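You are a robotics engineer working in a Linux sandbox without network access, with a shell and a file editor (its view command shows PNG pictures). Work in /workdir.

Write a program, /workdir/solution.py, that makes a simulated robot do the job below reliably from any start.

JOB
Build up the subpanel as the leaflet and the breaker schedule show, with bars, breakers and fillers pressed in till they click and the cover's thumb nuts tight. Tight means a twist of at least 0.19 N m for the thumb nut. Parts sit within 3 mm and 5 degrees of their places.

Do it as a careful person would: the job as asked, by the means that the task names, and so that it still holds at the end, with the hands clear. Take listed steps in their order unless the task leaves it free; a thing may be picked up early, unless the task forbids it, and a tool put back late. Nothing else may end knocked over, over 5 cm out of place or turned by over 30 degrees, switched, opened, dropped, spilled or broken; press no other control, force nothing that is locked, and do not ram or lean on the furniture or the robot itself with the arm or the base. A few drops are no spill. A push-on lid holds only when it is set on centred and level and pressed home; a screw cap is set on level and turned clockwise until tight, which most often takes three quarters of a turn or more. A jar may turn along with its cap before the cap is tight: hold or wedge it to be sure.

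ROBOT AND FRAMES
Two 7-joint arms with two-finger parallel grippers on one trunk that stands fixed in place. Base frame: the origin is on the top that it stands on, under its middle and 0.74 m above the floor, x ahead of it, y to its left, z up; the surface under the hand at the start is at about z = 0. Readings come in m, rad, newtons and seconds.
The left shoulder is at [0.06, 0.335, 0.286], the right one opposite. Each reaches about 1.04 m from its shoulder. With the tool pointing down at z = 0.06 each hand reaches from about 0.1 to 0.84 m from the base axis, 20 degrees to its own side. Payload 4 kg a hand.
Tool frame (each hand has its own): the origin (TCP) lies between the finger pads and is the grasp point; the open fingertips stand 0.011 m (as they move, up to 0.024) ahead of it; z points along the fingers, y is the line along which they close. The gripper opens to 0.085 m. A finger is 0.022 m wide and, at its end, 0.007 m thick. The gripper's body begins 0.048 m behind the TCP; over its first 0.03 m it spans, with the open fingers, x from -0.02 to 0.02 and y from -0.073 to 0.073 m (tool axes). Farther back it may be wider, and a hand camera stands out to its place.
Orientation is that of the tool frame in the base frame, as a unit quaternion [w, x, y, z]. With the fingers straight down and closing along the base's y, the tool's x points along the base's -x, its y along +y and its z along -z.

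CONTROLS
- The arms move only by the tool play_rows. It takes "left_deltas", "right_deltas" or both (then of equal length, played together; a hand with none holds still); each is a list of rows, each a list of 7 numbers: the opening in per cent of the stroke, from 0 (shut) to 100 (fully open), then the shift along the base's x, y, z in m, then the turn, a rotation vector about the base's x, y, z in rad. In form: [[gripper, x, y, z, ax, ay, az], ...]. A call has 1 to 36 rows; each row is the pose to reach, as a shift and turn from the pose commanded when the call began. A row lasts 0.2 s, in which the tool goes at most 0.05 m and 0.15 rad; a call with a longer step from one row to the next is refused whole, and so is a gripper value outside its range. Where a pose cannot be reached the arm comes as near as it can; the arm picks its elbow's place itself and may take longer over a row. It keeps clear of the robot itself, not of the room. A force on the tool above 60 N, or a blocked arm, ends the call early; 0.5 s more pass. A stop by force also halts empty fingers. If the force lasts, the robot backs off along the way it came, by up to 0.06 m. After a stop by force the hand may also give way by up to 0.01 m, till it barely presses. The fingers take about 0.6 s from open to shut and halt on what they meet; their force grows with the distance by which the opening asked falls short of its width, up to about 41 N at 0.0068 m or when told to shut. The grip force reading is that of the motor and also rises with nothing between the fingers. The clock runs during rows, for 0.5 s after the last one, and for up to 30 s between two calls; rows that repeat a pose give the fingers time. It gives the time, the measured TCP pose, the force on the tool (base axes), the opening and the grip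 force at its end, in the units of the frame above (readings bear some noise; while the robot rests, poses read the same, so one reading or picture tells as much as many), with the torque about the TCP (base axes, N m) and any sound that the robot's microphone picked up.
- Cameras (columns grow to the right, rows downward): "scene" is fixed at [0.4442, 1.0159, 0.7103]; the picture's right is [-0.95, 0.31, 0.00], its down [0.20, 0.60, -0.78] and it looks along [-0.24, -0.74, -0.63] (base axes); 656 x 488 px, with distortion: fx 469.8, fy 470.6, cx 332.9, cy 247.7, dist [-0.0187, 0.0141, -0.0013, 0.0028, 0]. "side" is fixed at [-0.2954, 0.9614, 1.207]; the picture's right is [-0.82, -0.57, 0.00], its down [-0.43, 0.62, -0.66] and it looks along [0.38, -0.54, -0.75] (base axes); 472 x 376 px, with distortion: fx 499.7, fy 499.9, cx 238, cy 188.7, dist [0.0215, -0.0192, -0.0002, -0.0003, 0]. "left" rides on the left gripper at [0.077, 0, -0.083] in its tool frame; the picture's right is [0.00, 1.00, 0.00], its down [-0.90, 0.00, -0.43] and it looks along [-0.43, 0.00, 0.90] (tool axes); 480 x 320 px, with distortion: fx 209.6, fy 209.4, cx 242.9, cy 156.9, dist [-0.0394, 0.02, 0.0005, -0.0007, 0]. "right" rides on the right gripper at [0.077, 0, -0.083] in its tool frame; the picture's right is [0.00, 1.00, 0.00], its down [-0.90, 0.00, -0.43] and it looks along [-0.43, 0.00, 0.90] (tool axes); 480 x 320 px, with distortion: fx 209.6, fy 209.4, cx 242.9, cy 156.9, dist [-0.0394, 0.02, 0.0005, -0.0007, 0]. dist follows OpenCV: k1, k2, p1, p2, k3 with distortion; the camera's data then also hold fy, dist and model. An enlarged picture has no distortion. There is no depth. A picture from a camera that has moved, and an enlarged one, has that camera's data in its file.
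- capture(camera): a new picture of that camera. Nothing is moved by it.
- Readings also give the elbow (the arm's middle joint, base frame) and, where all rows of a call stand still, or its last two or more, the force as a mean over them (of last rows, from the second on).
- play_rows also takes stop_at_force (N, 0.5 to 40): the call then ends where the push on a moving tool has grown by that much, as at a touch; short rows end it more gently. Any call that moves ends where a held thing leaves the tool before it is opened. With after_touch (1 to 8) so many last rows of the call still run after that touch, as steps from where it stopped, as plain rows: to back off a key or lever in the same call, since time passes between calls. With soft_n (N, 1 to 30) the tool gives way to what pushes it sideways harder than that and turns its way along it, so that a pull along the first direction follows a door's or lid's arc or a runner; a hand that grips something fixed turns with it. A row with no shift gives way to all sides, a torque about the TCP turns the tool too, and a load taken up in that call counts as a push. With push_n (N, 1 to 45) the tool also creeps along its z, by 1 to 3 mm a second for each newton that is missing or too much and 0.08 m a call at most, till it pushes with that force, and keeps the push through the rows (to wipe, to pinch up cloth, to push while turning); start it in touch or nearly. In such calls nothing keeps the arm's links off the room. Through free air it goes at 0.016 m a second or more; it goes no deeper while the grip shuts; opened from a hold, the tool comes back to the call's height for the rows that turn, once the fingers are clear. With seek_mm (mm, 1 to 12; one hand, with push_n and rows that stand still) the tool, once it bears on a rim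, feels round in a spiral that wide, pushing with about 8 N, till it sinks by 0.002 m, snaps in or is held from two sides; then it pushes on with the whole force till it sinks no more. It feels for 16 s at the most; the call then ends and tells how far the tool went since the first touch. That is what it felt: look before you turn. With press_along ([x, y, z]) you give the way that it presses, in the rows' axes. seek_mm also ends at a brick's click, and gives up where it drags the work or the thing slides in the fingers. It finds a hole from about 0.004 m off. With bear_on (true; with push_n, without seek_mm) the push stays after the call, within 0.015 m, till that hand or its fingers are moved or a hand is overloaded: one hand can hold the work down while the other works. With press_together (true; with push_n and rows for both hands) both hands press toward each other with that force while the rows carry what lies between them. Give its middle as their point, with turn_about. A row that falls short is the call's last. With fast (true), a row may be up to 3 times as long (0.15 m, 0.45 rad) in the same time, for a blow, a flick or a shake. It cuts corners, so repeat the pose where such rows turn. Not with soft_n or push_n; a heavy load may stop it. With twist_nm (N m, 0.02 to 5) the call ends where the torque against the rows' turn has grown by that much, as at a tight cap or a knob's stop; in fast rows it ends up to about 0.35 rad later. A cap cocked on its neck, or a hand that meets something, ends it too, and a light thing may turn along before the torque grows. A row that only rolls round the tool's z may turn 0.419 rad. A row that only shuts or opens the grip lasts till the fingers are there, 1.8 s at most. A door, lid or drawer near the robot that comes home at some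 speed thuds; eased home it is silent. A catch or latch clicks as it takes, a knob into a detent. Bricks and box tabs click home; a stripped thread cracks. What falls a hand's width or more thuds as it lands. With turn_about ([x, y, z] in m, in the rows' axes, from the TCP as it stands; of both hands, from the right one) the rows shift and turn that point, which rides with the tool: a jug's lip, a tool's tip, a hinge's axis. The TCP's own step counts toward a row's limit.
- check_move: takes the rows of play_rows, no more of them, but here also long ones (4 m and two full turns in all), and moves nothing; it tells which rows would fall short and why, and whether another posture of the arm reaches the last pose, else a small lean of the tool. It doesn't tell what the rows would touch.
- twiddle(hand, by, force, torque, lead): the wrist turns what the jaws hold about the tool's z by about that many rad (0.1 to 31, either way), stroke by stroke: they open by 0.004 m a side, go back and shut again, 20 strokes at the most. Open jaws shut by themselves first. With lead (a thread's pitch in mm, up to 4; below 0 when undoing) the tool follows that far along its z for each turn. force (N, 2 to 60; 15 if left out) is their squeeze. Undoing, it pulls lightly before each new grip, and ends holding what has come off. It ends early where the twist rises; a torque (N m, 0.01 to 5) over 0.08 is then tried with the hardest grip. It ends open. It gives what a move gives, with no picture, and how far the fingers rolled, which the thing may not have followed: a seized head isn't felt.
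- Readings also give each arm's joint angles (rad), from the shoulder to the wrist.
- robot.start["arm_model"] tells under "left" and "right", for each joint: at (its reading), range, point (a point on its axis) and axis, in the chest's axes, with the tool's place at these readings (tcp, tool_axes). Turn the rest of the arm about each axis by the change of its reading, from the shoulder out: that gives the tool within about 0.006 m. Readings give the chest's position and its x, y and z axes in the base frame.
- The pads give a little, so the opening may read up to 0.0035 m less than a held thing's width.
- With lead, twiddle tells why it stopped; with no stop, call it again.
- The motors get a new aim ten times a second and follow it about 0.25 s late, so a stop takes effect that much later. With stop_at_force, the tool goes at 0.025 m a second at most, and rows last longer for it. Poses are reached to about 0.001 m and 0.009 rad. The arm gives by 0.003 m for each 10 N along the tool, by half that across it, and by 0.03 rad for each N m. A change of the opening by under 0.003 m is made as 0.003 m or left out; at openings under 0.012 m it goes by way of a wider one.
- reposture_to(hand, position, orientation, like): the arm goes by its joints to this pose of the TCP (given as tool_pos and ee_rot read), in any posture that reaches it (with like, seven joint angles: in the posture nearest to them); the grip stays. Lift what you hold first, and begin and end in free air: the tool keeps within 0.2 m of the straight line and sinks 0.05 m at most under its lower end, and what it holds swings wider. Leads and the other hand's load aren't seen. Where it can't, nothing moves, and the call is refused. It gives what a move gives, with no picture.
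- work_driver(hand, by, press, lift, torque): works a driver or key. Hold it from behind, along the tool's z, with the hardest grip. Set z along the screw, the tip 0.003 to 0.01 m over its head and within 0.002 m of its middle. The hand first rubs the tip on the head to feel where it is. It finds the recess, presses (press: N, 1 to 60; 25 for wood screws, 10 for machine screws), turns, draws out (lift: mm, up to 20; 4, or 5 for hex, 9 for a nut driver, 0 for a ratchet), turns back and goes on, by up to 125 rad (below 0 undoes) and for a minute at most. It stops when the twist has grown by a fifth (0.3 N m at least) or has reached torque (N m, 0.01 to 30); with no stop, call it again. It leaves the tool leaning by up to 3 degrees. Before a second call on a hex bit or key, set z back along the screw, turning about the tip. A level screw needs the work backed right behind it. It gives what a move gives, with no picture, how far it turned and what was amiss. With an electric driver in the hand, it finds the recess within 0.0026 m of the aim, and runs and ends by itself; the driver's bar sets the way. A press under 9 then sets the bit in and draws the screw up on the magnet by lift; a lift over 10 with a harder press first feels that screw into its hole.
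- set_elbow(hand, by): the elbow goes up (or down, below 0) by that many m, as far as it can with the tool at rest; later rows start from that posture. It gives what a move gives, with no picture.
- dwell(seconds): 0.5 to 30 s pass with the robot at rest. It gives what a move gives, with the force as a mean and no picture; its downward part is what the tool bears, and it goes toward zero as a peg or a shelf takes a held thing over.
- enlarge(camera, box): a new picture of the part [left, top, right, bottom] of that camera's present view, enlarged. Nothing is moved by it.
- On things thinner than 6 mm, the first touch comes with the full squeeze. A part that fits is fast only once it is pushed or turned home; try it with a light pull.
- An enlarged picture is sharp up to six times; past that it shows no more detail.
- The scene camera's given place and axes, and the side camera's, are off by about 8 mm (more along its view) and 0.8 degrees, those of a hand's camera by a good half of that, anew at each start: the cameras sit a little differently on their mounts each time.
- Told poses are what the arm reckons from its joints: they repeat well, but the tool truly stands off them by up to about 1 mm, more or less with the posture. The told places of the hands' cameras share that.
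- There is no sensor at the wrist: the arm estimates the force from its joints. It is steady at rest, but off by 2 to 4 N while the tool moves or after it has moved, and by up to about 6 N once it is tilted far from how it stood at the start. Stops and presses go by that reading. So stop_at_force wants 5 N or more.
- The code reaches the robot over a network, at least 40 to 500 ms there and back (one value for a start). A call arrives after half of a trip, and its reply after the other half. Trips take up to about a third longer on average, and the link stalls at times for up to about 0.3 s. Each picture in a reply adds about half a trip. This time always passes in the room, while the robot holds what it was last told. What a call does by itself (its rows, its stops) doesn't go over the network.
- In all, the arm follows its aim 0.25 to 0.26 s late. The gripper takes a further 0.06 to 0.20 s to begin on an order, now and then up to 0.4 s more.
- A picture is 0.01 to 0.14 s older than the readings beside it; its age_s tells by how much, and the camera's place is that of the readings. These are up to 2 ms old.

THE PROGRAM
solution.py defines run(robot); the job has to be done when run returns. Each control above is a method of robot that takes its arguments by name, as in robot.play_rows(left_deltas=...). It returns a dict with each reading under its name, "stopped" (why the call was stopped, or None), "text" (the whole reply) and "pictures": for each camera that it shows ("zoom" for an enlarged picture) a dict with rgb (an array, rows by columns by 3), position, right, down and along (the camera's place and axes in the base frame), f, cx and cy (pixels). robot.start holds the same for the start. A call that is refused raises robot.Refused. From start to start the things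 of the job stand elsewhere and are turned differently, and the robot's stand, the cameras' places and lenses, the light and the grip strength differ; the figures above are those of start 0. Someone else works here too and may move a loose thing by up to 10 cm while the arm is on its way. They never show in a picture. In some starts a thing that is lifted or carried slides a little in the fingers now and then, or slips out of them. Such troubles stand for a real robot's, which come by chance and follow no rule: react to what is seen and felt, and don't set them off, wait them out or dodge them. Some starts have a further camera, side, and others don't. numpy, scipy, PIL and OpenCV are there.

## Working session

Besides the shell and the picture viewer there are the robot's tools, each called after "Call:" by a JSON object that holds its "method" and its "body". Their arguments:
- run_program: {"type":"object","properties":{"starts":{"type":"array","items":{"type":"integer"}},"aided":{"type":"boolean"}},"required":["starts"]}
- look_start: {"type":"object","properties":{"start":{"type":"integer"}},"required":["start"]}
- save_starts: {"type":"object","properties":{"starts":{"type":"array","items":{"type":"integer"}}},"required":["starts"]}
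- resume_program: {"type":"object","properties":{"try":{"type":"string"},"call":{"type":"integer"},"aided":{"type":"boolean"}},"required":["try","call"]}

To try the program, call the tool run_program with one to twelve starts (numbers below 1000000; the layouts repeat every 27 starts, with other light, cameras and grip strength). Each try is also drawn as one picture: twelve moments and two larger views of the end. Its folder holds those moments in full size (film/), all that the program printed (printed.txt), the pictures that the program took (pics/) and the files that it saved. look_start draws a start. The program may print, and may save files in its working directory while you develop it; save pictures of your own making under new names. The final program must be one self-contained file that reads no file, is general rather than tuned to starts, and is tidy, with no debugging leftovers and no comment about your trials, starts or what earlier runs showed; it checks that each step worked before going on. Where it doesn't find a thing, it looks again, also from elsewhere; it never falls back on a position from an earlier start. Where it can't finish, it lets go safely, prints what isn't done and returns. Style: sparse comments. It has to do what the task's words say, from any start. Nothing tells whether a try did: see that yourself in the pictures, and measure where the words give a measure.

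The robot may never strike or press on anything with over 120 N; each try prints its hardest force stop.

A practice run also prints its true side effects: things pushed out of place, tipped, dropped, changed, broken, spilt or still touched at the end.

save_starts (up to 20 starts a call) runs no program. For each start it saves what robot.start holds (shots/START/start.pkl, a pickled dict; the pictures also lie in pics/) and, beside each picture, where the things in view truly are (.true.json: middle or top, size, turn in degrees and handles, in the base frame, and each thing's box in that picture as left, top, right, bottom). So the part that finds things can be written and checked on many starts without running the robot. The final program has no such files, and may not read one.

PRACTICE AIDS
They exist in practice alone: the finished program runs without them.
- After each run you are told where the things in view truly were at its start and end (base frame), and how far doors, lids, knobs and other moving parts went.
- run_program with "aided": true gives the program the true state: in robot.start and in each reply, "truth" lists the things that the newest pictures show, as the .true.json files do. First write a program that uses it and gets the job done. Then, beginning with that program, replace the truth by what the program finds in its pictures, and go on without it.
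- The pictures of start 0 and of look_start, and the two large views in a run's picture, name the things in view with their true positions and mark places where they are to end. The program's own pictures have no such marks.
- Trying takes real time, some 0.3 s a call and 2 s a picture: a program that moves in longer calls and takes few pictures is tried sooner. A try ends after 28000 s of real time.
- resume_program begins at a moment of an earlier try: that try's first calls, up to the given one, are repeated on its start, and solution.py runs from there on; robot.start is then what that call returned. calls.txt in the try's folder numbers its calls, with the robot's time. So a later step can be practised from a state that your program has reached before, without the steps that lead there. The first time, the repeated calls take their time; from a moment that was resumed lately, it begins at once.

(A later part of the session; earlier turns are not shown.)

```bash
cd /workdir && cat parts/20_arm* parts/40_plan*
```

```text
# ---------------------------------------------------------------- arms

STROKE = 0.085
CAMERA_MOUNT = pose(frame(np.array([-0.9027, 0, -0.4303]), np.array([-0.4303, 0, 0.9027])),
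                    (0.0769, 0, -0.0828))
WIDE = (90, 0, 390, 200)
AIM = CAMERA_MOUNT[:3, :3] @ unit(np.array([0, -0.27, 1]))
JOINT_LOW = np.array([-2.1, -0.9, -1, 0.4, -3, -0.9, -2.9])
JOINT_HIGH = np.array([2.1, 1.6, 1, 2.55, 3, 1.98, 2.9])
INWARD_SWING = 1.72


def tool_axes(yaw, tilt=0.0, toward=0.0):
    """Fingers down with the camera on the side yaw, then leant by tilt with the wrist toward that heading."""
    return turn(tilt * heading(toward + np.pi / 2)) @ frame(heading(yaw - np.pi / 2), -Z)


def viewpoint(target, R, distance):
    return pose(R, target - R @ (CAMERA_MOUNT[:3, 3] + distance * AIM))


class Arm:
    """One arm with its gripper and camera. It is planned for with the elbow straight up."""

    def __init__(self, robot, name, readings):
        self.robot, self.name, self.readings = robot, name, readings
        model = robot.start['arm_model'][name]
        chest = pose(np.array(robot.start['chest axes']).T, robot.start['chest position'])
        joints = apply(chest, np.array(model['point']))
        tcp = apply(chest, np.array(model['tcp']))
        self.shoulder = np.r_[joints[0, :2], joints[1, 2]]
        self.lengths = np.linalg.norm(np.diff([joints[1], joints[3], joints[5], tcp], axis=0), axis=1).tolist()
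        self.side = np.sign(self.shoulder[1])
        sense = np.sign(model['axis'][0][2])
        self.senses = np.array([sense, 1, -sense, 1, -sense, 1, -sense])
        lens = robot.start['pictures'][name]
        self.focal, self.middle = lens['f'], np.array([lens['cx'], lens['cy']])
        self.camera_error, self.wood, self.box = np.eye(4), None, None
        self.grip, self.parked, self.load, self.heard = STROKE, False, None, ''

    def read(self, name):
        return np.array(self.readings[f'{self.name}_{name}'], float)

    @property
    def tool(self):
        w, x, y, z = self.read('ee_rot')
        return pose(Rotation.from_quat([x, y, z, w]).as_matrix(), self.read('tool_pos'))

    @property
    def opening(self):
        return float(self.read('grip_width'))

    @property
    def joints(self):
        return self.read('joint angles') * self.senses

    def bend(self, p, z):
        """The first six joints for a TCP at p pointing along z, and the tool's axes with the wrist untwisted."""
        upper, fore, hand = self.lengths
        dx, dy, dz = (p - hand * z - self.shoulder).tolist()
        cosine = (dx * dx + dy * dy + dz * dz - upper ** 2 - fore ** 2) / (2 * upper * fore)
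        elbow = math.acos(min(1, max(-1, cosine)))
        swing = math.atan2(dy, dx)
        lift = (math.atan2(math.hypot(dx, dy), dz)
                - math.atan2(fore * math.sin(elbow), upper + fore * math.cos(elbow)))
        forearm = turn((0, 0, swing)) @ turn((0, lift + elbow, 0))
        u = (z @ forearm).tolist()
        roll, pitch = math.atan2(u[1], u[0]), math.acos(min(1, max(-1, u[2])))
        if abs(roll) > 1.9:
            roll, pitch = wrap(roll + np.pi), -pitch
        link = forearm @ turn((-pitch * math.sin(roll), pitch * math.cos(roll), 0)) * (-1, -1, 1)
        return [swing, lift, 0, elbow, roll, pitch], link

    def posture(self, T):
        angles, link = self.bend(T[:3, 3], T[:3, 2])
        x = T[:3, 0] @ link
        return np.array(angles + [wrap(math.atan2(x[1], x[0]) - angles[4])])

    def slack(self, T):
        """The least distance of a joint from its working range's end; below 0 is out of reach."""
        angles = self.posture(T)
        x, y, _ = T[:3, 3] - self.lengths[2] * T[:3, 2]
        from_other_arm = math.hypot(x - self.shoulder[0], y + self.shoulder[1])
        return min(*(angles - JOINT_LOW).tolist(), *((JOINT_HIGH - angles) * (1, 1, 1, 3, 1, 1, 1)).tolist(),
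                   2 * (INWARD_SWING + self.side * angles[0]), 4 * (from_other_arm - 0.1))

    def arc(self, stops):
        """Poses through the stops that swing about the shoulder and keep the last joint in range."""
        wrists = np.array([T[:3, 3] - self.lengths[2] * T[:3, 2] - self.shoulder for T in stops])
        swings, radii = np.arctan2(wrists[:, 1], wrists[:, 0]), np.hypot(wrists[:, 0], wrists[:, 1])
        nodes = np.c_[swings, radii, [T[2, 3] for T in stops], [T[:3, 2] for T in stops]]
        ahead = max(wrists[:, 0].max(), 0.3)
        first, last = (self.posture(T)[[4, 6]].sum() for T in (stops[0], stops[-1]))
        twist = self.joints[[4, 6]].sum()
        first = twist + wrap(first - twist)
        lengths = np.linalg.norm(np.diff(nodes, axis=0) * (0.5, 1, 1, 0.4, 0.4, 0.4), axis=1) + 1e-4
        marks = np.r_[0, np.cumsum(lengths)] / lengths.sum()
        path = []
        for t in np.linspace(0, 1, int(max(lengths.sum() / 0.025, abs(last - first) / 0.2)) + 2)[1:]:
            swing, radius, height, *z = (np.interp(t, marks, column) for column in nodes.T)
            z = unit(np.array(z))
            p = self.shoulder + min(radius, ahead / max(np.cos(swing), 0.01)) * heading(swing) + self.lengths[2] * z
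            p[2] = height
            path.append(pose(self.bend(p, z)[1] @ turn((first + t * (last - first)) * Z), p))
        return path

    def call(self, control, **options):
        reply = getattr(self.robot, control)(**options)
        self.readings.update((key, value) for key, value in reply.items() if key.startswith(('left_', 'right_')))
        self.heard += str(reply.get('heard') or '')
        return reply

    def rows(self, poses):
        tool, last, rows = self.tool, np.zeros(3), []
        for T in poses:
            step = step_between(tool, T)
            if np.linalg.norm(step[3:] - last) > np.pi:
                step[3:] -= 2 * np.pi * unit(step[3:])
            last = step[3:]
            rows.append([100 * self.grip / STROKE, *map(float, step)])
        return rows

    def spaced(self, path, pace):
        """The way from the present pose through path, cut into steps that fit a row."""
        limits = np.array([pace, min(0.14, pace * 4)])
        nodes = [self.tool] + list(path)
        steps = [step_between(A, B) for A, B in zip(nodes, nodes[1:])]
        costs = [max(1e-6, (np.linalg.norm(step.reshape(2, 3), axis=1) / limits).max()) for step in steps]
        marks = np.r_[0, np.cumsum(costs)]
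        poses = []
        for mark in np.linspace(0, marks[-1], int(marks[-1]) + 2)[1:]:
            k = min(np.searchsorted(marks, mark) - 1, len(steps) - 1)
            poses.append(nudged(nodes[k], steps[k] * (mark - marks[k]) / costs[k], nodes[k][:3, 3]))
        return poses

    def can_follow(self, path):
        poses = self.spaced(path, 0.045)
        poses = poses[::-1][::len(poses) // 36 + 1][::-1]
        try:
            reply = self.robot.check_move(**{f'{self.name}_deltas': self.rows(poses)})
        except self.robot.Refused:
            return False
        return 'fall short' not in reply['text']

    def follow(self, path, pace=0.04, rest=0, **options):
        """Plays the path, and gives the last reply; a stop ends it early."""
        self.parked = False
        poses = self.spaced(path, pace)
        poses += poses[-1:] * rest
        for first in range(0, len(poses), 36):
            reply = self.call('play_rows', **{f'{self.name}_deltas': self.rows(poses[first:first + 36])}, **options)
            if reply['stopped']:
                break
        return reply

    def set_grip(self, opening):
        self.grip = min(STROKE, max(0.0, opening))
        return self.call('play_rows', **{f'{self.name}_deltas': [[100 * self.grip / STROKE] + [0.0] * 6] * 2})

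    def is_at(self, T, within=0.004):
        step = step_between(self.tool, T)
        return np.linalg.norm(step[:3]) < within and np.linalg.norm(step[3:]) < 8 * within

    def is_twisted(self):
        return (np.abs(wrap(self.joints - self.posture(self.tool))) > (1, 1, 1, 1, 2.2, 1.2, 4)).any()

    def reposture(self, T):
        x, y, z, w = Rotation.from_matrix(T[:3, :3]).as_quat()
        try:
            self.call('reposture_to', hand=self.name, position=T[:3, 3].tolist(), orientation=[w, x, y, z],
                      like=(self.posture(T) * self.senses).tolist())
        except self.robot.Refused:
            pass

    def picture(self, box=WIDE):
        zoom = self.robot.enlarge(camera=self.name, box=[int(round(v)) for v in box])['pictures']['zoom']
        return View(zoom, self)

    def close_up(self, shape, T, margin):
        local = apply(inverse(self.tool @ CAMERA_MOUNT @ self.camera_error) @ T, shape.corners)
        uv = self.middle + self.focal * local[:, :2] / np.maximum(local[:, 2:], 0.02)
        uv = np.clip(uv, 0, (480, 320))
        size = np.ptp(uv, axis=0) + 2 * margin * self.focal / max(0.05, local[:, 2].mean())
        half = np.clip(max(size[0], 1.5 * size[1]), 96, 480) * np.array([1 / 2, 1 / 3])
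        middle = np.clip((uv.min(0) + uv.max(0)) / 2, half, (480, 320) - half)
        return self.picture(np.r_[middle - half, middle + half])


# ---------------------------------------------------------------- planning

SLACK, HOVER = 0.1, 0.1
# How much wider than a part the fingers stand to take it and to let it go.
PLAY, RELEASE = 0.009, 0.006
# The tool's pose in the part's frame; a hand that comes askew turns the part by skew as it shuts.
Grasp = namedtuple('Grasp', 'tool width play skew', defaults=(PLAY, np.eye(4)))
Move = namedtuple('Move', 'arm grasp goal')
# How far the hand may lean, and how far from upright a part may be let go to tip onto its base.
LEAN, TIPPING = 57 * DEG, {'filler': 35 * DEG, 'nut': 25 * DEG}
PAD = block(np.arange(-10, 11, 2.5), [0], np.arange(-29, 0, 2.5)) * MM
AROUND = [heading(angle * DEG) for angle in range(0, 180, 30)]

# Closing axis, width and middle (mm) of the ways to hold a part for moving it.
ON_BREAKER = [(Y, 76, (0, 0, 28)), (Y, 40, (0, 0, 59)), (Z, 45, (0, 34, 22.5)), (Z, 45, (0, -34, 22.5)),
              (Z, 60, (0, 18, 30)), (Z, 60, (0, -18, 30))]
PINCHES = {'single': ON_BREAKER + [(X, 24.8, (0, 0, 30))],
           'double': ON_BREAKER + [(X, 50.2, (0, 0, 30))],
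           'bar': [(Z, 24, (0, y, 12)) for y in (0, -24, 24)] + [(X, 14, (0, 0, 9))],
           'entry': [(Y, 13.2, (0, 0, 19)), (X, 38, (0, 0, 19))],
           'filler': [(Y, 30, (0, 0, 19)), (X, 8, (0, 0, 19)), (Y, 47.6, (0, 0, 7)), (X, 24.6, (0, 0, 7))],
           'nut': [(closing, 25.6, (0, 0, 12)) for closing in AROUND],
           'cover': []}

# Closing axes, width, fingertip places (mm) and leans (degrees) of the ways to hold a part for seating it.
SEAT_HOLDS = {'single': ([Y], 40, [(0, 0, 45.5)], (0, 12, 24, 36)),
              'double': ([Y], 40, [(0, 0, 45.5)], (0, 12, 24, 36)),
              'bar': ([X], 8, [(0, 24, 16.4), (0, -24, 16.4)], (0, 10, 20)),
              'entry': ([Y], 13.2, [(0, 0, 14)], (0, 12, 24)),
              'filler': ([Y], 30, [(0, 0, 8.8)], (0, 12, 24, 36)),
              'cover': ([X, Y], 24, [(0, 0, 7)], (0, 12, 24)),
              'nut': (AROUND, 25.6, [(0, 0, 5)], (0, 8, 11))}
# The same for pressing on its top with the fingers shut.
PRESSES = {'bar': ([Y], 0, [(0, 0, 24)], (0, 12, 24)), 'filler': ([X, Y], 0, [(0, 0, 22.7)], (0, 12, 24, 36))}


def grasp_at(closing, approach, tip, width):
    return Grasp(pose(frame(closing, approach), tip - tip_reach(width) * approach), width)


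def grasps_from_above(closings, width, tips, leans):
    for closing, tip, lean, s in itertools.product(closings, tips, {*leans, *(-lean for lean in leans)}, (1, -1)):
        lift = 11 * np.sin(abs(lean) * DEG) + min(2, abs(lean) / 9)
        yield grasp_at(s * closing, turn(lean * DEG * closing) @ -Z, (tip + lift * Z) * MM, width * MM)


def loose_grasps(kind, T, bold):
    """Holds of a part as it lies, with the fingers leaning; bold ones also come off centre or askew."""
    up, lowest = T[2, :3], apply(T, SHAPES[kind].corners)[:, 2].min()
    floor = 0.003 if lowest < 0.002 else lowest + 0.0045
    shifts = list(itertools.product((0, 0.007, -0.007), (0, 0.004, 0.009))) if bold else [(0, 0)]
    twists = np.array([(0, 0), (22, 0), (-22, 0), (0, 16), (0, -16)][:1 + 4 * bold]) * DEG
    leans = np.array([0, 20, -20, 35, -35, 45, -45, 55, -55][:5 if bold else 9]) * DEG
    for closing, width, middle in PINCHES[kind]:
        if abs(closing @ up) < (0.7 if bold else 0.35):
            down = unit(closing * (closing @ up) - up)
            across = np.cross(closing, down)
            for (aside, lift), twist, lean, s in itertools.product(shifts, twists, leans, (1, -1)):
                approach = turn(lean * closing) @ down
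                tip = np.array(middle) * MM + aside * across + 0.006 * approach
                play = 0.02 if twist.any() else PLAY
                skew = turn(twist @ (down, across))
                tilt = abs(skew @ closing @ up) * (width * MM + play + 0.014) / 2
                tip += up * (lift + max(0, floor + tilt + 0.011 * abs(np.sin(lean)) - apply(T, tip)[2]))
                yield grasp_at(s * closing, approach, tip, width * MM)._replace(play=play,
                                                                                skew=pose(skew, tip - skew @ tip))


def touches_on_top(kind, T):
    """Ways to rest the shut fingertips, or an edge of them, on top of a part that lies on the table."""
    shape = SHAPES[kind]
    corners = apply(T, shape.corners)
    spots = apply(T, shape.centre + np.outer((0, 0.6, -0.6), Y) * shape.corners[:, 1].max())
    spots[:, 2] = corners[:, 2].max() - MM
    if corners[:, 2].min() < MM and spots[0, 2] < 0.06:
        for spot, yaw, (tilt, side) in itertools.product(
                spots[shape.contains(apply(inverse(T), spots))], np.arange(0, 360, 30) * DEG,
                [(0, 0), *itertools.product((15 * DEG, 30 * DEG), np.arange(0, 360, 90) * DEG)]):
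            R = tool_axes(yaw, tilt, yaw + side)
            edge = np.array([0.011 * np.cos(side), -0.007 * np.sin(side), 0]) * (tilt > 0)
            yield Grasp(inverse(T) @ pose(R, spot - R @ (edge + tip_reach(0) * Z)), 0, 0)


def hand_on(width, play):
    return hand_shape(round(min(STROKE, width + play) / MM))


def is_sound(kind, grasp, up):
    """Whether the open hand comes down over the part untouched, and both pads then bear on it."""
    shape, pads = SHAPES[kind], [PAD + (0, s * (grasp.width / 2 - MM), tip_reach(grasp.width)) for s in (-1, 1)]
    if min(shape.contains(apply(grasp.tool, pad)).sum() for pad in pads) < (3 if kind in TIPPING else 7):
        return False
    hand, tool = hand_on(grasp.width, grasp.play), grasp.skew @ grasp.tool
    return not (shape.hides(apply(tool, hand.points[hand.points[:, 2] > -0.06]), 10 * up, MM).any()
                or hand.hides(apply(inverse(tool), shape.points), -10 * up @ tool[:3, :3], MM).any())


def sides_up(kind, toward):
    """The directions that may point up as the part is set down, the nearest to toward first."""
    ups = {tuple(rest.up * (x, y, 1)) for rest in USUAL_RESTS + ODD_RESTS if rest.kind == kind
           for x in (1, -1) for y in (1, -1)}
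    return sorted(np.array(sorted(ups)), key=lambda up: -up @ toward)


def settled(kind, T):
    """The pose in which a part comes to rest that is let go at T, just over the table."""
    shape, up = SHAPES[kind], T[:3, :3] @ sides_up(kind, T[2, :3])[0]
    T = nudged(T, np.r_[0, 0, 0, np.cross(up, Z) / np.sinc(np.arccos(min(1, up[2])) / np.pi)], apply(T, shape.centre))
    return shifted(T, -apply(T, shape.corners)[:, 2].min() * Z)


def best_of(options):
    """The option that begins with the greatest ease."""
    return max(options, key=lambda option: option[0], default=None)


def ranked(options):
    return sorted((option for option in options if option[0] > 0), key=lambda option: -option[0])


class Planner:
    """Finds the next move that brings a part toward its seat, as if the parts in without were gone."""

    def __init__(self, cell, part, seat=np.eye(4), without=()):
        self.table, self.arms, self.barred = cell.table, cell.arms, cell.barred
        self.kind, self.seat, self.meetings = part.kind, cell.table.box @ seat, {}
        self.heights, self.around = (self.table.heights([part, *without], box) for box in (True, False))

    @cached_property
    def seatings(self):
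        return self.ways_in(SEAT_HOLDS[self.kind])

    def ways_in(self, holds):
        """The handiest Moves that end with the part in its seat; a hand leans only where it has to."""
        angles = {'cover': [0], 'nut': range(0, 360, 30)}.get(self.kind, [0, 180])
        goals = [self.seat @ pose(turn(angle * DEG * Z)) for angle in angles]
        ways = []
        for arm, grasp in itertools.product(self.arms, grasps_from_above(*holds)):
            rolls = self.kind == 'nut' and grasp.tool[2, 2] < -0.999
            wound = (goal for goal in goals if not rolls or arm.posture(goal @ grasp.tool)[6] < -1.9)
            for ease, goal in ranked((self.ease(arm, goal, grasp, self.around), goal) for goal in wound):
                if self.table.admits(hand_on(grasp.width, RELEASE), goal @ grasp.tool):
                    straightness = grasp.tool[2, 2] ** (200 if self.kind == 'nut' else 6)
                    ways.append((min(ease, 0.5) * straightness, Move(arm, grasp, goal)))
                    break
        return [way for way in ways if way[0] > 0.7 * best_of(ways)[0]]

    def ease(self, arm, T, grasp, heights=None):
        """Above 0 where the arm can come down to this hold of the part at T; the more the better."""
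        tool, heights = T @ grasp.tool, self.heights if heights is None else heights
        slack = arm.slack(tool) if -tool[2, 2] > np.cos(LEAN) else 0
        if slack > SLACK:
            slack = min(slack, arm.slack(shifted(tool, HOVER * Z)) + 0.05)
        if slack <= SLACK or clearance(heights, hand_on(grasp.width, grasp.play), tool) < MM:
            return 0
        if any(arm is other and np.abs(step_between(tool, pose) * (5, 5, 5, 1, 1, 1)).max() < 0.15
               for other, pose in self.barred):
            return 0
        return min(slack, 0.45) + 0.2 * (clearance(heights, hand_on(grasp.width, 0.024), tool) > 0)

    def snug_ease(self, arm, T, grasp):
        """The same for a hand that may also reach into the narrows of the box."""
        ease = self.ease(arm, T, grasp)
        if not ease and self.table.in_box(T[:3, 3], 0.05):
            ease = 0.5 * self.ease(arm, T, grasp, self.around)
            return ease and ease * self.table.admits(hand_on(grasp.width, grasp.play), T @ grasp.tool)
        return ease

    def direct(self, T):
        """The best way from T straight into the seat, with its ease."""
        judge = self.snug_ease if self.table.in_box(T[:3, 3]) else self.ease
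        options = ranked((judge(move.arm, T, move.grasp), ease, move) for ease, move in self.seatings
                         if T[2, 2] > 0.97 or T[2, 2] > 0.8 and is_sound(self.kind, move.grasp, T[2, :3]))
        best = max(options, key=lambda option: option[0] + 4 * option[1], default=None)
        return best and best[::2]

    def holds(self, T, bold=False):
        """The sound holds of the part at T, the handiest and nearest to its middle first."""
        shape, options = SHAPES[self.kind], []
        for arm, grasp in itertools.product(self.arms, loose_grasps(self.kind, T, bold)):
            ease = (self.snug_ease if bold else self.ease)(arm, T @ grasp.skew, grasp)
            lever = np.linalg.norm(apply(inverse(grasp.tool), shape.centre)[0])
            options.append((ease * (1 - 6 * lever) * (0.6 if grasp.play > PLAY else 1), arm, grasp))
        return (option for option in ranked(options) if is_sound(self.kind, option[2], T[2, :3]))

    @cached_property
    def spots(self):
        return self.table.spots(self.heights)

    def can_land(self, grasp, up):
        return -grasp.tool[:3, 2] @ up > np.cos(LEAN + TIPPING.get(self.kind, 0) * (up[2] == 1))

    def landings(self, arm, grasp, up, near):
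        """Poses at which the arm can let go of the part so that it rests with up upward, the handiest first."""
        if not self.can_land(grasp, up):
            return
        excess = np.arccos(min(1, -grasp.tool[:3, 2] @ up)) - LEAN
        if excess > 0:
            up = turn((excess + 2 * DEG) * unit(np.cross(grasp.tool[:3, 2], up))) @ up
        T = resting(self.kind, up)
        flat, hand = apply(T, SHAPES[self.kind].corners), apply(T @ grasp.tool, hand_on(grasp.width, 0).corners)
        raised = np.clip(1.5 * MM - hand[:, 2].min(), 0, 0.007 * (self.kind in TIPPING)) * Z
        spots = self.spots[self.spots[:, 2] > np.hypot(flat[:, 0], flat[:, 1]).max() + 0.002]
        reach = np.linalg.norm(spots[:, :2] - arm.shoulder[:2], axis=1)
        costs = (0.3 * np.linalg.norm(spots[:, :2] - near[:2], axis=1) + np.maximum(np.abs(reach - 0.42), 0.1)
                 - 2 * np.minimum(spots[:, 2], 0.07))
        chosen = []
        for spot in spots[np.argsort(costs)] * (1, 1, 0):
            if len(chosen) < 30 and all(np.linalg.norm(spot - other) > 0.05 for other in chosen):
                chosen.append(spot)
                poses = [pose(turn(yaw * DEG * Z), spot + raised) @ T for yaw in range(0, 360, 30)]
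                yield from ranked((self.ease(arm, goal, grasp), goal) for goal in poses)

    def set_upright(self, arm, grasp, near, tries=90):
        """Where to stand the held part so that it can go into its seat from there."""
        options = []
        for ease, T in itertools.islice(self.landings(arm, grasp, Z, near), tries):
            onward = self.direct(settled(self.kind, T))
            if onward:
                options.append((min(ease, onward[0]), T))
                if options[-1][0] > 0.5:
                    break
        return best_of(options)

    def by_table(self, T, tries=8):
        options = []
        for ease, arm, grasp in itertools.islice((hold for hold in self.holds(T) if self.can_land(hold[2], Z)), tries):
            landing = self.set_upright(arm, grasp, self.table.box[:3, 3], 12 * tries)
            if landing:
                options.append((min(ease, landing[0]) + 0.3 * min(-grasp.tool[2, 2], -(T @ grasp.tool)[2, 2]),
                                Move(arm, grasp, landing[1])))
                if options[-1][0] > 0.7:
                    break
        return best_of(options)

    def meeting(self, arm, grasp):
        """Where a bar held on its side is passed to the other hand: (ease, its pose, the other's hold)."""
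        key = arm, (grasp.tool.round(3) + 0).tobytes()
        if key not in self.meetings:
            other, end = self.arms[arm is self.arms[0]], np.sign(grasp.tool[1, 3])
            theirs = next(hold for hold in grasps_from_above(*SEAT_HOLDS['bar'][:3], [0])
                          if hold.tool[1, 3] * end < 0 > hold.tool[1, 0] * end)
            options = []
            for x, y, yaw in itertools.product((0.24, 0.3, 0.36), np.linspace(-0.15, 0.15, 7), range(0, 360, 15)):
                T = shifted(resting('bar', unit(Z - np.sign(grasp.tool[0, 2]) * X), (x, y), yaw * DEG), 0.13 * Z)
                if (T @ grasp.tool)[1, 2] * arm.side < -0.45:
                    slack = min(arm.slack(T @ grasp.tool), other.slack(T @ theirs.tool))
                    over_box = self.table.in_box(T[:3, 3], 0.04)
                    options.append((min(slack, 0.45) - 0.1 * over_box - 0.1 * abs(y), T, theirs))
            self.meetings[key] = best_of(options)
        return self.meetings[key]

    def by_hand(self, T):
        """A bar is taken by one end, with the camera and any lean toward that end, and passed on."""
        options = []
        for ease, arm, grasp in self.holds(T) if self.kind == 'bar' else []:
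            camera, _, approach, place = grasp.tool[1]
            if abs(grasp.tool[0, 2]) > 0.8 and camera * place > 0.01 and approach * place < 1e-4:
                meeting = self.meeting(arm, grasp)[0]
                if meeting > SLACK:
                    options.append((min(ease, meeting + 0.2) - 0.2 * abs(approach), Move(arm, grasp, None)))
        return best_of(options)

    def after_pass(self, arm, grasp):
        for _, move in self.seatings:
            if move.arm is arm and np.allclose(move.grasp.tool, grasp.tool):
                return 'seat', move
        landing = self.set_upright(arm, grasp, self.table.box[:3, 3])
        if landing is None:
            raise Trouble('there is no room to stand the bar')
        return 'set down', Move(arm, grasp, landing[1])

    def onward(self, T, tries=8):
        for action, way in (('seat', self.direct), ('pass', self.by_hand),
                            ('set down', lambda T: self.by_table(T, tries))):
            option = way(T)
            if option:
                return action, option[1]

    def set_aside(self, T, suits, bold=False):
        """A Move that lays the part elsewhere at a pose that suits, if need be on another side."""
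        for up, holds in zip(sides_up(self.kind, T[2, :3]), itertools.tee(self.holds(T, bold), 3)):
            for _, arm, grasp in itertools.islice((hold for hold in holds if self.can_land(hold[2], up)), 8):
                for ease, goal in itertools.islice(self.landings(arm, grasp, up, self.table.box[:3, 3]), 0, 150, 3):
                    if ease > 0.3 and suits(settled(self.kind, goal)):
                        return 'set down', Move(arm, grasp, goal)

    def drag_out(self, T):
        """A Move that draws the part along the table, under the shut fingertips, to where it can be held."""
        points = apply(T, SHAPES[self.kind].points)
        touches = ranked((self.ease(arm, T, grasp) * (0.5 - (T @ grasp.tool)[2, 2]), arm, grasp)
                         for arm, grasp in itertools.product(self.arms, touches_on_top(self.kind, T)))[:12]
        for distance, angle in itertools.product((0.03, 0.06, 0.09, 0.12), range(0, 360, 15)):
            shifts = np.linspace(0, distance * heading(angle * DEG), 7)
            snags = [(self.heights[TABLE.cells(points + shift)] > points[:, 2] + MM).sum() for shift in shifts]
            if touches and max(snags) == snags[0] and not snags[-1]:
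                ease, arm, grasp = best_of((min(self.ease(arm, shifted(T, shift), grasp) for shift in shifts[2::2])
                                            * ease, arm, grasp) for ease, arm, grasp in touches)
                if ease and next(self.holds(shifted(T, shifts[-1])), [0])[0] > 0.5:
                    return 'drag', Move(arm, grasp, shifted(T, shifts[-1]))

    def next_move(self, T):
        """What to do with the part at T, and the Move; None where there is no way."""
        def suits(goal):
            return self.onward(goal, 2)

        if self.seatings:
            return self.onward(T) or self.set_aside(T, suits) or self.drag_out(T) or self.set_aside(T, suits, True)
```

```bash
cd /workdir && cat parts/45_steps* parts/50_hands* parts/60_work*
```

```text
def slot(number):
    return (number - 2.5) * PITCH


# The leaflet's steps with the schedule: each part and its place (mm) in the box. The box's x runs
# along the rows from the left, its y toward the notches at the back.
STEPS = [('cable entry', (-NOTCH, 103.45, 27)), ('cable entry', (NOTCH, 103.45, 27)),
         ('neutral bar', (-HOLDER, 0, 3)), ('ground bar', (HOLDER, 0, 3)),
         ('60 A breaker', (slot(0.5), ROW, 15)), ('15 A breaker', (slot(2), ROW, 15)),
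         ('20 A breaker', (slot(3), ROW, 15)), ('10 A breaker', (slot(4), ROW, 15)),
         ('20 A breaker', (slot(1), -ROW, 15)), ('30 A breaker', (slot(2.5), -ROW, 15)),
         ('15 A breaker', (slot(4), -ROW, 15)), ('20 A breaker', (slot(5), -ROW, 15)),
         ('cover', (0, 0, RIM)),
         ('filler', (slot(5), ROW, 57.5)), ('filler', (slot(0), -ROW, 57.5)),
         ('thumb nut', (-STUD, 0, 64)), ('thumb nut', (STUD, 0, 64))]
# ---------------------------------------------------------------- moving about and looking

BOX_SEEN = (0.002, 0.002, 0.001, 0.002, 0.002, 0.005)
BOX_LOST = (0.01, 0.01, 0.002, 0.002, 0.002, 0.05)


class Cell:
    """Both arms at the table."""

    def __init__(self, robot):
        readings = dict(robot.start)
        self.arms = [Arm(robot, name, readings) for name in ('left', 'right')]
        self.table = Table(self.arms)
        self.needed = Counter(name for name, _ in STEPS)
        self.barred, self.backdrops = [], {}

    def other(self, arm):
        return self.arms[arm is self.arms[0]]

    def move(self, arm, path, pace=0.045, **options):
        start = arm.tool[:3, 3]
        reply = arm.follow(path, pace, **options)
        if arm.load and arm.opening < arm.load.width - 0.0045:
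            name, arm.load, back = arm.load.part.name, None, start - arm.tool[:3, 3]
            raise Trouble(f'the {name} slipped out of the fingers',
                          arm.tool[:3, 3] + back * 0.1 / max(0.15, np.linalg.norm(back)))
        if reply['stopped'] and not options.keys() & {'stop_at_force', 'push_n', 'twist_nm'}:
            raise Trouble(f'the {arm.name} arm was stopped: {reply["stopped"]}', arm.tool[:3, 3])
        return reply

    def lowest_gap(self, arm, path, heights):
        hand = hand_shape(round(arm.grip / MM) if arm.load is None else round(arm.load.width / MM))
        bodies = [(hand, np.eye(4))] + ([(arm.load.part.shape, arm.load.pose)] if arm.load else [])
        return min(clearance(heights, shape, T @ place) for T in path for shape, place in bodies)

    def route(self, arm, goal):
        """Up, across above all that stands in the way, and down to goal."""
        start, heights = arm.tool, cv2.dilate(self.table.heights(), disc(4))
        swing = np.mean([arm.posture(T)[0] for T in (start, goal)])
        for detour, rise in itertools.product((None, 0.4, 0.3), np.arange(0, 0.21, 0.03)):
            level = min(start[2, 3], goal[2, 3]) + rise
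            stops = [shifted(T, max(0, level - T[2, 3]) * Z) for T in (start, goal)]
            if detour:
                stops.insert(1, pose(tool_axes(swing + np.pi), arm.shoulder * (1, 1, 0) + detour * heading(swing)
                                     + max(level, 0.2) * Z))
            across = arm.arc(stops)
            if self.lowest_gap(arm, stops[:1] + across, heights) > 0.012:
                return stops[:1] + across + [goal]
        stops = [shifted(T, max(0, 0.25 - T[2, 3]) * Z) for T in (start, goal)]
        return stops[:1] + arm.arc(stops) + [goal]

    def travel(self, arm, goal, alone=True):
        if alone:
            self.park(self.other(arm))
        path = self.route(arm, goal)
        if arm.is_twisted():
            self.move(arm, [shifted(arm.tool, max(0, 0.24 - arm.tool[2, 3]) * Z)])
            arm.reposture(shifted(goal, max(0, 0.24 - goal[2, 3]) * Z))
            path = [goal]
        self.move(arm, path)
        if arm.is_twisted() or not arm.is_at(goal):
            self.move(arm, [shifted(arm.tool, max(0, 0.24 - arm.tool[2, 3]) * Z)])
            arm.reposture(shifted(goal, max(0, 0.24 - goal[2, 3]) * Z))
            self.move(arm, [goal])
        return arm.is_at(goal)

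    def park(self, arm):
        if not arm.parked:
            place = arm.shoulder * (1, 1, 0) + 0.33 * heading(arm.side * 80 * DEG) + 0.3 * Z
            poses = [pose(tool_axes(yaw * DEG), place) for yaw in range(0, 360, 30)]
            roll = np.clip(arm.posture(arm.tool)[6], -1.5, 1.5)
            self.travel(arm, min(poses, key=lambda T: abs(arm.posture(T)[6] - roll)), alone=False)
            arm.parked = True

    def view_from(self, arm, T):
        """The wide view from T, or None where the arm does not get there."""
        try:
            if self.travel(arm, T):
                if arm.grip < STROKE:
                    arm.set_grip(STROKE)
                return arm.picture()
        except Trouble as trouble:
            print('Trouble:', trouble)

    def look(self, arm, target, yaw, distance=0.42, lean=0.75):
        """A wide view of target with the camera on the side yaw, or None where the arm cannot take one."""
        for tilt in np.arange(0, lean, 8 * DEG):
            poses = [viewpoint(target, tool_axes(yaw, tilt, toward * DEG), distance) for toward in range(0, 360, 30)]
            poses = [T for T in poses if arm.slack(T) > 0.2 and np.hypot(*(T[:3, 3] - arm.shoulder)[:2]) > 0.24]
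            for T in sorted(poses, key=lambda T: -arm.slack(T)):
                if is_aloft(T):
                    return self.view_from(arm, T)

    def survey(self, number):
        """Views of the whole table, each arm its own side up to the table's end; each number gives other ones."""
        views, twist = [], number * 40 * DEG
        for arm, ys in zip(self.arms, (np.arange(0, 0.7, 0.2), np.arange(-0.2, -1.1, -0.2))):
            own, covered = [], []
            for y in ys - arm.side * 0.1 * (number % 2):
                own.append(self.look(arm, np.array([0.11, y, 0]), twist - arm.side * 90 * DEG))
                covered.append(y)
                if own[-1]:
                    arm.wood = wood_tone(own[-1:]) if arm.wood is None else arm.wood
                    beyond = np.array([(x, y + arm.side * 0.1, 0) for x in np.linspace(0, 0.3, 30)])
                    if sample(own[-1].foreground, own[-1].project(beyond)).mean() > 0.95:
                        break
            own += [self.look(arm, np.array([0.46, y, 0]), twist + arm.side * 90 * DEG) for y in covered[::-1]]
            own = [view for view in own if view]
            arm.wood = wood_tone(own)
            views += own
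        return views

    def get_bearings(self):
        for arm in self.arms:
            x, _, z = arm.tool[:3, 3]
            arm.follow([shifted(arm.tool, (min(0, 0.43 - x), 0, 0.33 - z))])
        views = self.survey(0) + self.survey(1)
        box = find_box(views)
        if box is None:
            views += self.survey(2)
            box = find_box(views)
        if box is None:
            raise Trouble('the box was not found')
        self.table.box, shots = box, []
        for arm in self.arms[::-1]:
            poses = orbit(arm, apply(box, BOX.centre), (18, 32, 46), (0.31, 0.4), 6)
            shots += filter(None, [self.view_from(arm, T) for T in poses])
            arm.box = calibrate(arm, [view for view in shots if view.arm is arm], box)
        way_round = max((np.eye(4), pose(turn(np.pi * Z))), key=lambda T: sum(
            fit(BOX, view.arm.box @ T, [view], BOX_SEEN, 0.002).evidence for view in shots))
        for arm in self.arms:
            arm.box = arm.box @ way_round
        self.table.box = min(self.arms, key=lambda arm: np.linalg.norm(arm.shoulder - arm.box[:3, 3])).box
        self.table.parts = find_parts(views, USUAL_RESTS, self.table.area, self.table.things(), self.needed,
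                                      self.table.is_credible)
        self.table.map_clutter(views)
        self.table.mark_out()
        for part in self.table.parts:
            if part.kind == 'cover':
                self.remember('cover', part.shape, part.pose)

    def missing(self):
        return self.needed - Counter(part.name for part in self.table.parts)

    def take_stock(self, views, place=None):
        """Brings the table up to date where the views show it; views of one place count only for clear cases."""
        table = self.table
        for part in list(table.parts):
            if not part.fallen and any(view.shows(apply(part.pose, part.shape.corners), 20).all() for view in views):
                seen = confirm(part.kind, part.pose, views, table.things([part]), part.name)
                if seen.score < min(part.score, SURE) - 0.3:
                    table.parts.remove(part)
        table.parts += find_parts(views, USUAL_RESTS + ODD_RESTS, table.area, table.things(), self.missing(),
                                  lambda part: place is None and table.is_credible(part), 10 if place is None else 1)
        table.map_clutter(views, place)

    def arm_for(self, place):
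        return min(self.arms, key=lambda arm: abs(np.linalg.norm((place - arm.shoulder)[:2]) - 0.35))

    def look_around(self, place):
        """Looks at a place from several sides, till no part is missing."""
        place, views = np.r_[np.clip(place[0], 0.08, 0.5), place[1], 0], []
        for yaws in ((-90, 90), (0, 180)):
            views += filter(None, [self.look(self.arm_for(place), place, yaw * DEG) for yaw in yaws])
            if views:
                self.take_stock(views, place)
                if not self.missing():
                    break

    def remember(self, name, shape, T):
        """Takes the picture against which a part that falls into the box or onto the cover will show."""
        self.backdrops.pop(name, None)
        for arm, yaw in itertools.product(sorted(self.arms, key=lambda arm: arm.parked), (np.pi, 0, np.pi / 2)):
            view = self.look(arm, apply(T, shape.centre), yaw, 0.36, 0.2)
            if view:
                self.backdrops[name] = view, (shape, T)
                break

    def search_on(self, name):
        """Looks for missing parts where the box or the cover has changed."""
        before, thing = self.backdrops.get(name, (None, None))
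        view = before and self.view_from(before.arm, before.tool)
        if view:
            changed = changes(before, view) * view.silhouette([thing], 15) * (self.table.unexplained(view) > 0.55)
            if changed.sum() > 60:
                mask = cv2.dilate(cv2.morphologyEx(changed, cv2.MORPH_CLOSE, disc(15)), disc(8))
                height = apply(thing[1], thing[0].centre)[2]
                density = cv2.GaussianBlur(view.on_plane(changed, height, 0), (0, 0), 12)
                place = TABLE.point(*np.argwhere(density > 0.5 * density.max()).mean(0)) + height * Z
                self.search(before.arm, place, 0.05, [view], [mask])

    def search_oddities(self):
        for place in self.table.oddities()[:3]:
            self.search(self.arm_for(place), place, 0.04)

    def search(self, arm, place, margin, views=(), masks=()):
        """Looks for missing parts in any pose within margin of place; into the box only with a mask for it."""
        table = self.table
        for name in self.missing():
            shape = SHAPES[KINDS[name]]
            area = TABLE.paint([drum(margin + shape.radius, 0, 1, *place[:2])]) & table.area
            area[cv2.erode(table.familiar.astype(np.uint8), disc(6)) > 0] = 0
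            if not masks:
                TABLE.paint([apply(table.box, BOX.corners)], 0, area)
            shots = [arm.close_up(shape, pose(p=place - shape.centre), margin)
                     for T in orbit(arm, place, (14, 26), (0.28, 0.34), 5) if self.travel(arm, T)]
            part = shots and find_fallen(name, [*views, *shots], [*masks, *map(table.unexplained, shots)], table, area)
            if part:
                table.parts.append(part)
                table.map_clutter(shots, place)
# ---------------------------------------------------------------- handling parts

Load = namedtuple('Load', 'part pose width origin')
GRIPPED = (0.0008, 0.0006, 0.0008, 0.004, 0.008, 0.015)
FALLEN = (0.002, 0.002, 0.001, 0.02, 0.02, 0.03)
SLIDES = [pose(p=np.array(by) * MM) for by in [(0, 0, z) for z in (0, 3, 6, 9, 12, -3)] + [(-4, 0, 0), (4, 0, 0)]]
PIVOTS = [nudged(np.eye(4), np.r_[0, 0, 0, angle * DEG * Y], 0.018 * Z) for angle in (-15, -10, -5, 5, 10, 15)]
BACK = pose(p=-0.08 * Z)
# With this axis upright, a part looks much the same from afar when turned over about its y.
LOOKS_ALIKE = {'entry': Z, 'nut': Z, 'bar': X}


class Handler(Cell):
    """Picking parts up, setting them down and passing them on."""

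    def reach(self, arm, T, height=HOVER):
        """Goes to that height over T, in a posture from which the arm can come down to it."""
        if not (self.travel(arm, shifted(T, height * Z)) and arm.can_follow([T])):
            self.barred.append((arm, T))
            raise Trouble(f'a pose is out of the {arm.name} arm\'s reach')

    def feel(self, arm, path, pace=0.005):
        """Follows the path slowly; tells whether it got to the end without a touch."""
        return not self.move(arm, path, pace, stop_at_force=10)['stopped']

    def rise(self, arm, by=HOVER):
        self.move(arm, [shifted(arm.tool, by * Z)], 0.025)

    def sight(self, arm, part):
        """Takes a close look at the part, which may also tell its rating or which end is which."""
        shape, others = part.shape, self.table.things([part])
        view, blockers = arm.close_up(shape, part.pose, 0.02), neighbours(shape, part.pose, others)
        spread, reach = (FALLEN, 0.003) if part.fallen else (on_table(part.kind, part.pose), 0.014)
        found = first = refit(shape, part.pose, view, spread, spread, reach, blockers)
        if part.kind in LOOKS_ALIKE and abs(part.pose[2, :3] @ LOOKS_ALIKE[part.kind]) > 0.9:
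            flipped = nudged(part.pose, np.r_[0, 0, 0, np.pi * part.pose[:3, 1]], part.centre)
            found = likeliest(found, refit(shape, flipped, view, spread, spread, reach, blockers))
        if part.fallen:
            seen, least = Part(part.kind, part.name, found.pose, found.support), min(0.6 * part.score, 0.4)
        else:
            name = None if part.kind in BREAKERS and part.pose[2, 2] > 0.97 else part.name
            seen, least = confirm(part.kind, found.pose, [view], others, name), LIKELY
        if seen.score < least:
            self.table.forget(part)
            raise Trouble(f'the {part.name} is not where it was', part.centre)
        mistaken = seen.name != part.name or found is not first
        part.name, part.pose, part.score = seen.name, seen.pose, max(part.score, seen.score)
        if mistaken:
            raise Trouble('it is not as it seemed from afar')

    def close(self, arm, part, grasp, origin):
        """Shuts the fingers, which centres the part between them; tells whether they hold it."""
        off = inverse(part.pose @ grasp.skew @ grasp.tool) @ arm.tool
        held = inverse(grasp.tool @ pose(turn(turn_of(off[:3, :3]) * Y), off[:3, 3] * (1, 0, 1)))
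        opening = arm.grip
        arm.set_grip(0)
        if -0.0045 < arm.opening - grasp.width < (0.006 if part.fallen else 0.002):
            arm.load = Load(part, held, max(grasp.width, arm.opening - MM), origin)
        else:
            arm.set_grip(opening)
        return arm.load is not None

    def let_go(self, arm):
        load, arm.load = arm.load, None
        arm.set_grip(load.width + RELEASE)

    def pick(self, arm, part, grasp):
        arm.grip = min(STROKE, grasp.width + grasp.play)
        self.reach(arm, part.pose @ grasp.skew @ grasp.tool)
        self.sight(arm, part)
        tool = part.pose @ grasp.skew @ grasp.tool
        self.move(arm, [shifted(tool, HOVER * Z), shifted(tool, 0.07 * Z)], 0.02)
        if not (self.feel(arm, [tool]) and self.close(arm, part, grasp, None if part.fallen else part.pose)):
            self.barred.append((arm, tool))
            self.table.parts.remove(part)
            self.rise(arm)
            raise Trouble(f'the fingers missed the {part.name}', part.centre)
        self.table.parts.remove(part)
        points = apply(inverse(self.table.box) @ part.pose, part.shape.points)
        if self.table.built.hides(points[points[:, 2] > part.centre[2]], 10 * Z, 2 * MM).any():
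            outward = unit((part.centre - self.table.box[:3, 3]) * (1, 1, 0))
            self.feel(arm, [shifted(arm.tool, (-0.012 if self.table.in_box(part.centre) else 0.01) * outward + MM * Z)])
        self.rise(arm)

    def drag(self, arm, part, grasp, goal):
        arm.grip, shift = 0, goal[:3, 3] - part.pose[:3, 3]
        self.reach(arm, part.pose @ grasp.tool)
        self.sight(arm, part)
        tool = part.pose @ grasp.tool
        self.barred.append((arm, tool))
        self.move(arm, [shifted(tool, HOVER * Z), shifted(tool, 0.07 * Z)], 0.02)
        if self.feel(arm, [shifted(tool, 0.004 * Z)]):
            self.feel(arm, [tool], 0.002)
            self.move(arm, [shifted(arm.tool, shift)], 0.004, push_n=10, press_along=[0, 0, -1])
            part.pose, part.score, part.fallen = shifted(part.pose, shift), SURE, False
        self.rise(arm)

    def look_at_load(self, arm):
        """Finds how the part sits in the fingers, where it may have slid or swung; tells whether it was made out."""
        load, tool = arm.load, arm.tool
        view = arm.close_up(load.part.shape, tool @ load.pose, 0.012)
        found = likeliest(*(fit(load.part.shape, tool @ change @ load.pose, [view], GRIPPED, 0.0025, tool[:3, :3])
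                            for change in SLIDES + PIVOTS * (load.part.kind == 'bar')))
        if found.support > 0.4:
            arm.load = load._replace(pose=inverse(tool) @ found.pose)
        return found.support > 0.4

    def set_down(self, arm, goal):
        part = arm.load.part
        self.reach(arm, goal @ inverse(arm.load.pose))
        leeway = 0.007 if self.look_at_load(arm) else 0.022
        tool = goal @ inverse(arm.load.pose)
        self.move(arm, [shifted(tool, HOVER * Z), shifted(tool, 0.07 * Z)], 0.02)
        if self.feel(arm, [shifted(tool, 0.003 * Z)]):
            self.feel(arm, [shifted(tool, -0.5 * MM * Z)], 0.002)
        if arm.tool[2, 3] > tool[2, 3] + leeway:
            TABLE.paint([apply(goal, part.shape.corners)], 0.04, self.table.clutter)
            arm.load = arm.load._replace(origin=None)
            self.rise(arm)
            raise Trouble(f'something is in the way of the {part.name}', goal[:3, 3])
        self.let_go(arm)
        part.pose, part.score, part.fallen = settled(part.kind, goal), SURE, False
        self.table.parts.append(part)
        self.rise(arm)

    def hand_over(self, giver, meeting, grasp):
        taker, part = self.other(giver), giver.load.part
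        self.reach(giver, meeting @ inverse(giver.load.pose), 0)
        self.look_at_load(giver)
        part.pose = giver.tool @ giver.load.pose
        taker.grip = grasp.width + 0.016
        if not self.travel(taker, part.pose @ grasp.tool @ BACK, alone=False):
            raise Trouble('the hands cannot meet')
        view = taker.close_up(part.shape, part.pose, 0.012)
        blockers = [(finger_shape(round(giver.opening / MM)), giver.tool)]
        part.pose = search_fit(part.shape, part.pose, view, (0.002,) * 3 + (0.01,) * 3, 0.008, blockers).pose
        tool = part.pose @ grasp.tool
        self.move(taker, [tool @ BACK, tool @ pose(p=-0.025 * Z)], 0.02)
        taken = self.feel(taker, [tool]) and self.close(taker, part, grasp, None)
        if taken:
            self.let_go(giver)
        empty = giver if taken else taker
        self.move(empty, [empty.tool @ BACK], 0.02)
        self.park(empty)
        if not taken:
            raise Trouble(f'the other hand missed the {part.name}')

    def put_down(self, arm):
        """Frees the hand: the part goes back to where it lay, or else to a free place."""
        part, held, width, goal = arm.load
        if goal is None:
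            up = sides_up(part.kind, -held[2, :3])[0]
            landings = Planner(self, part).landings(arm, Grasp(inverse(held), width), up, arm.tool[:3, 3])
            goal = next(landings, (0, None))[1]
        if goal is None:
            raise Trouble(f'there is no room to put the {part.name} down')
        arm.load = arm.load._replace(origin=None)
        self.set_down(arm, goal)
```

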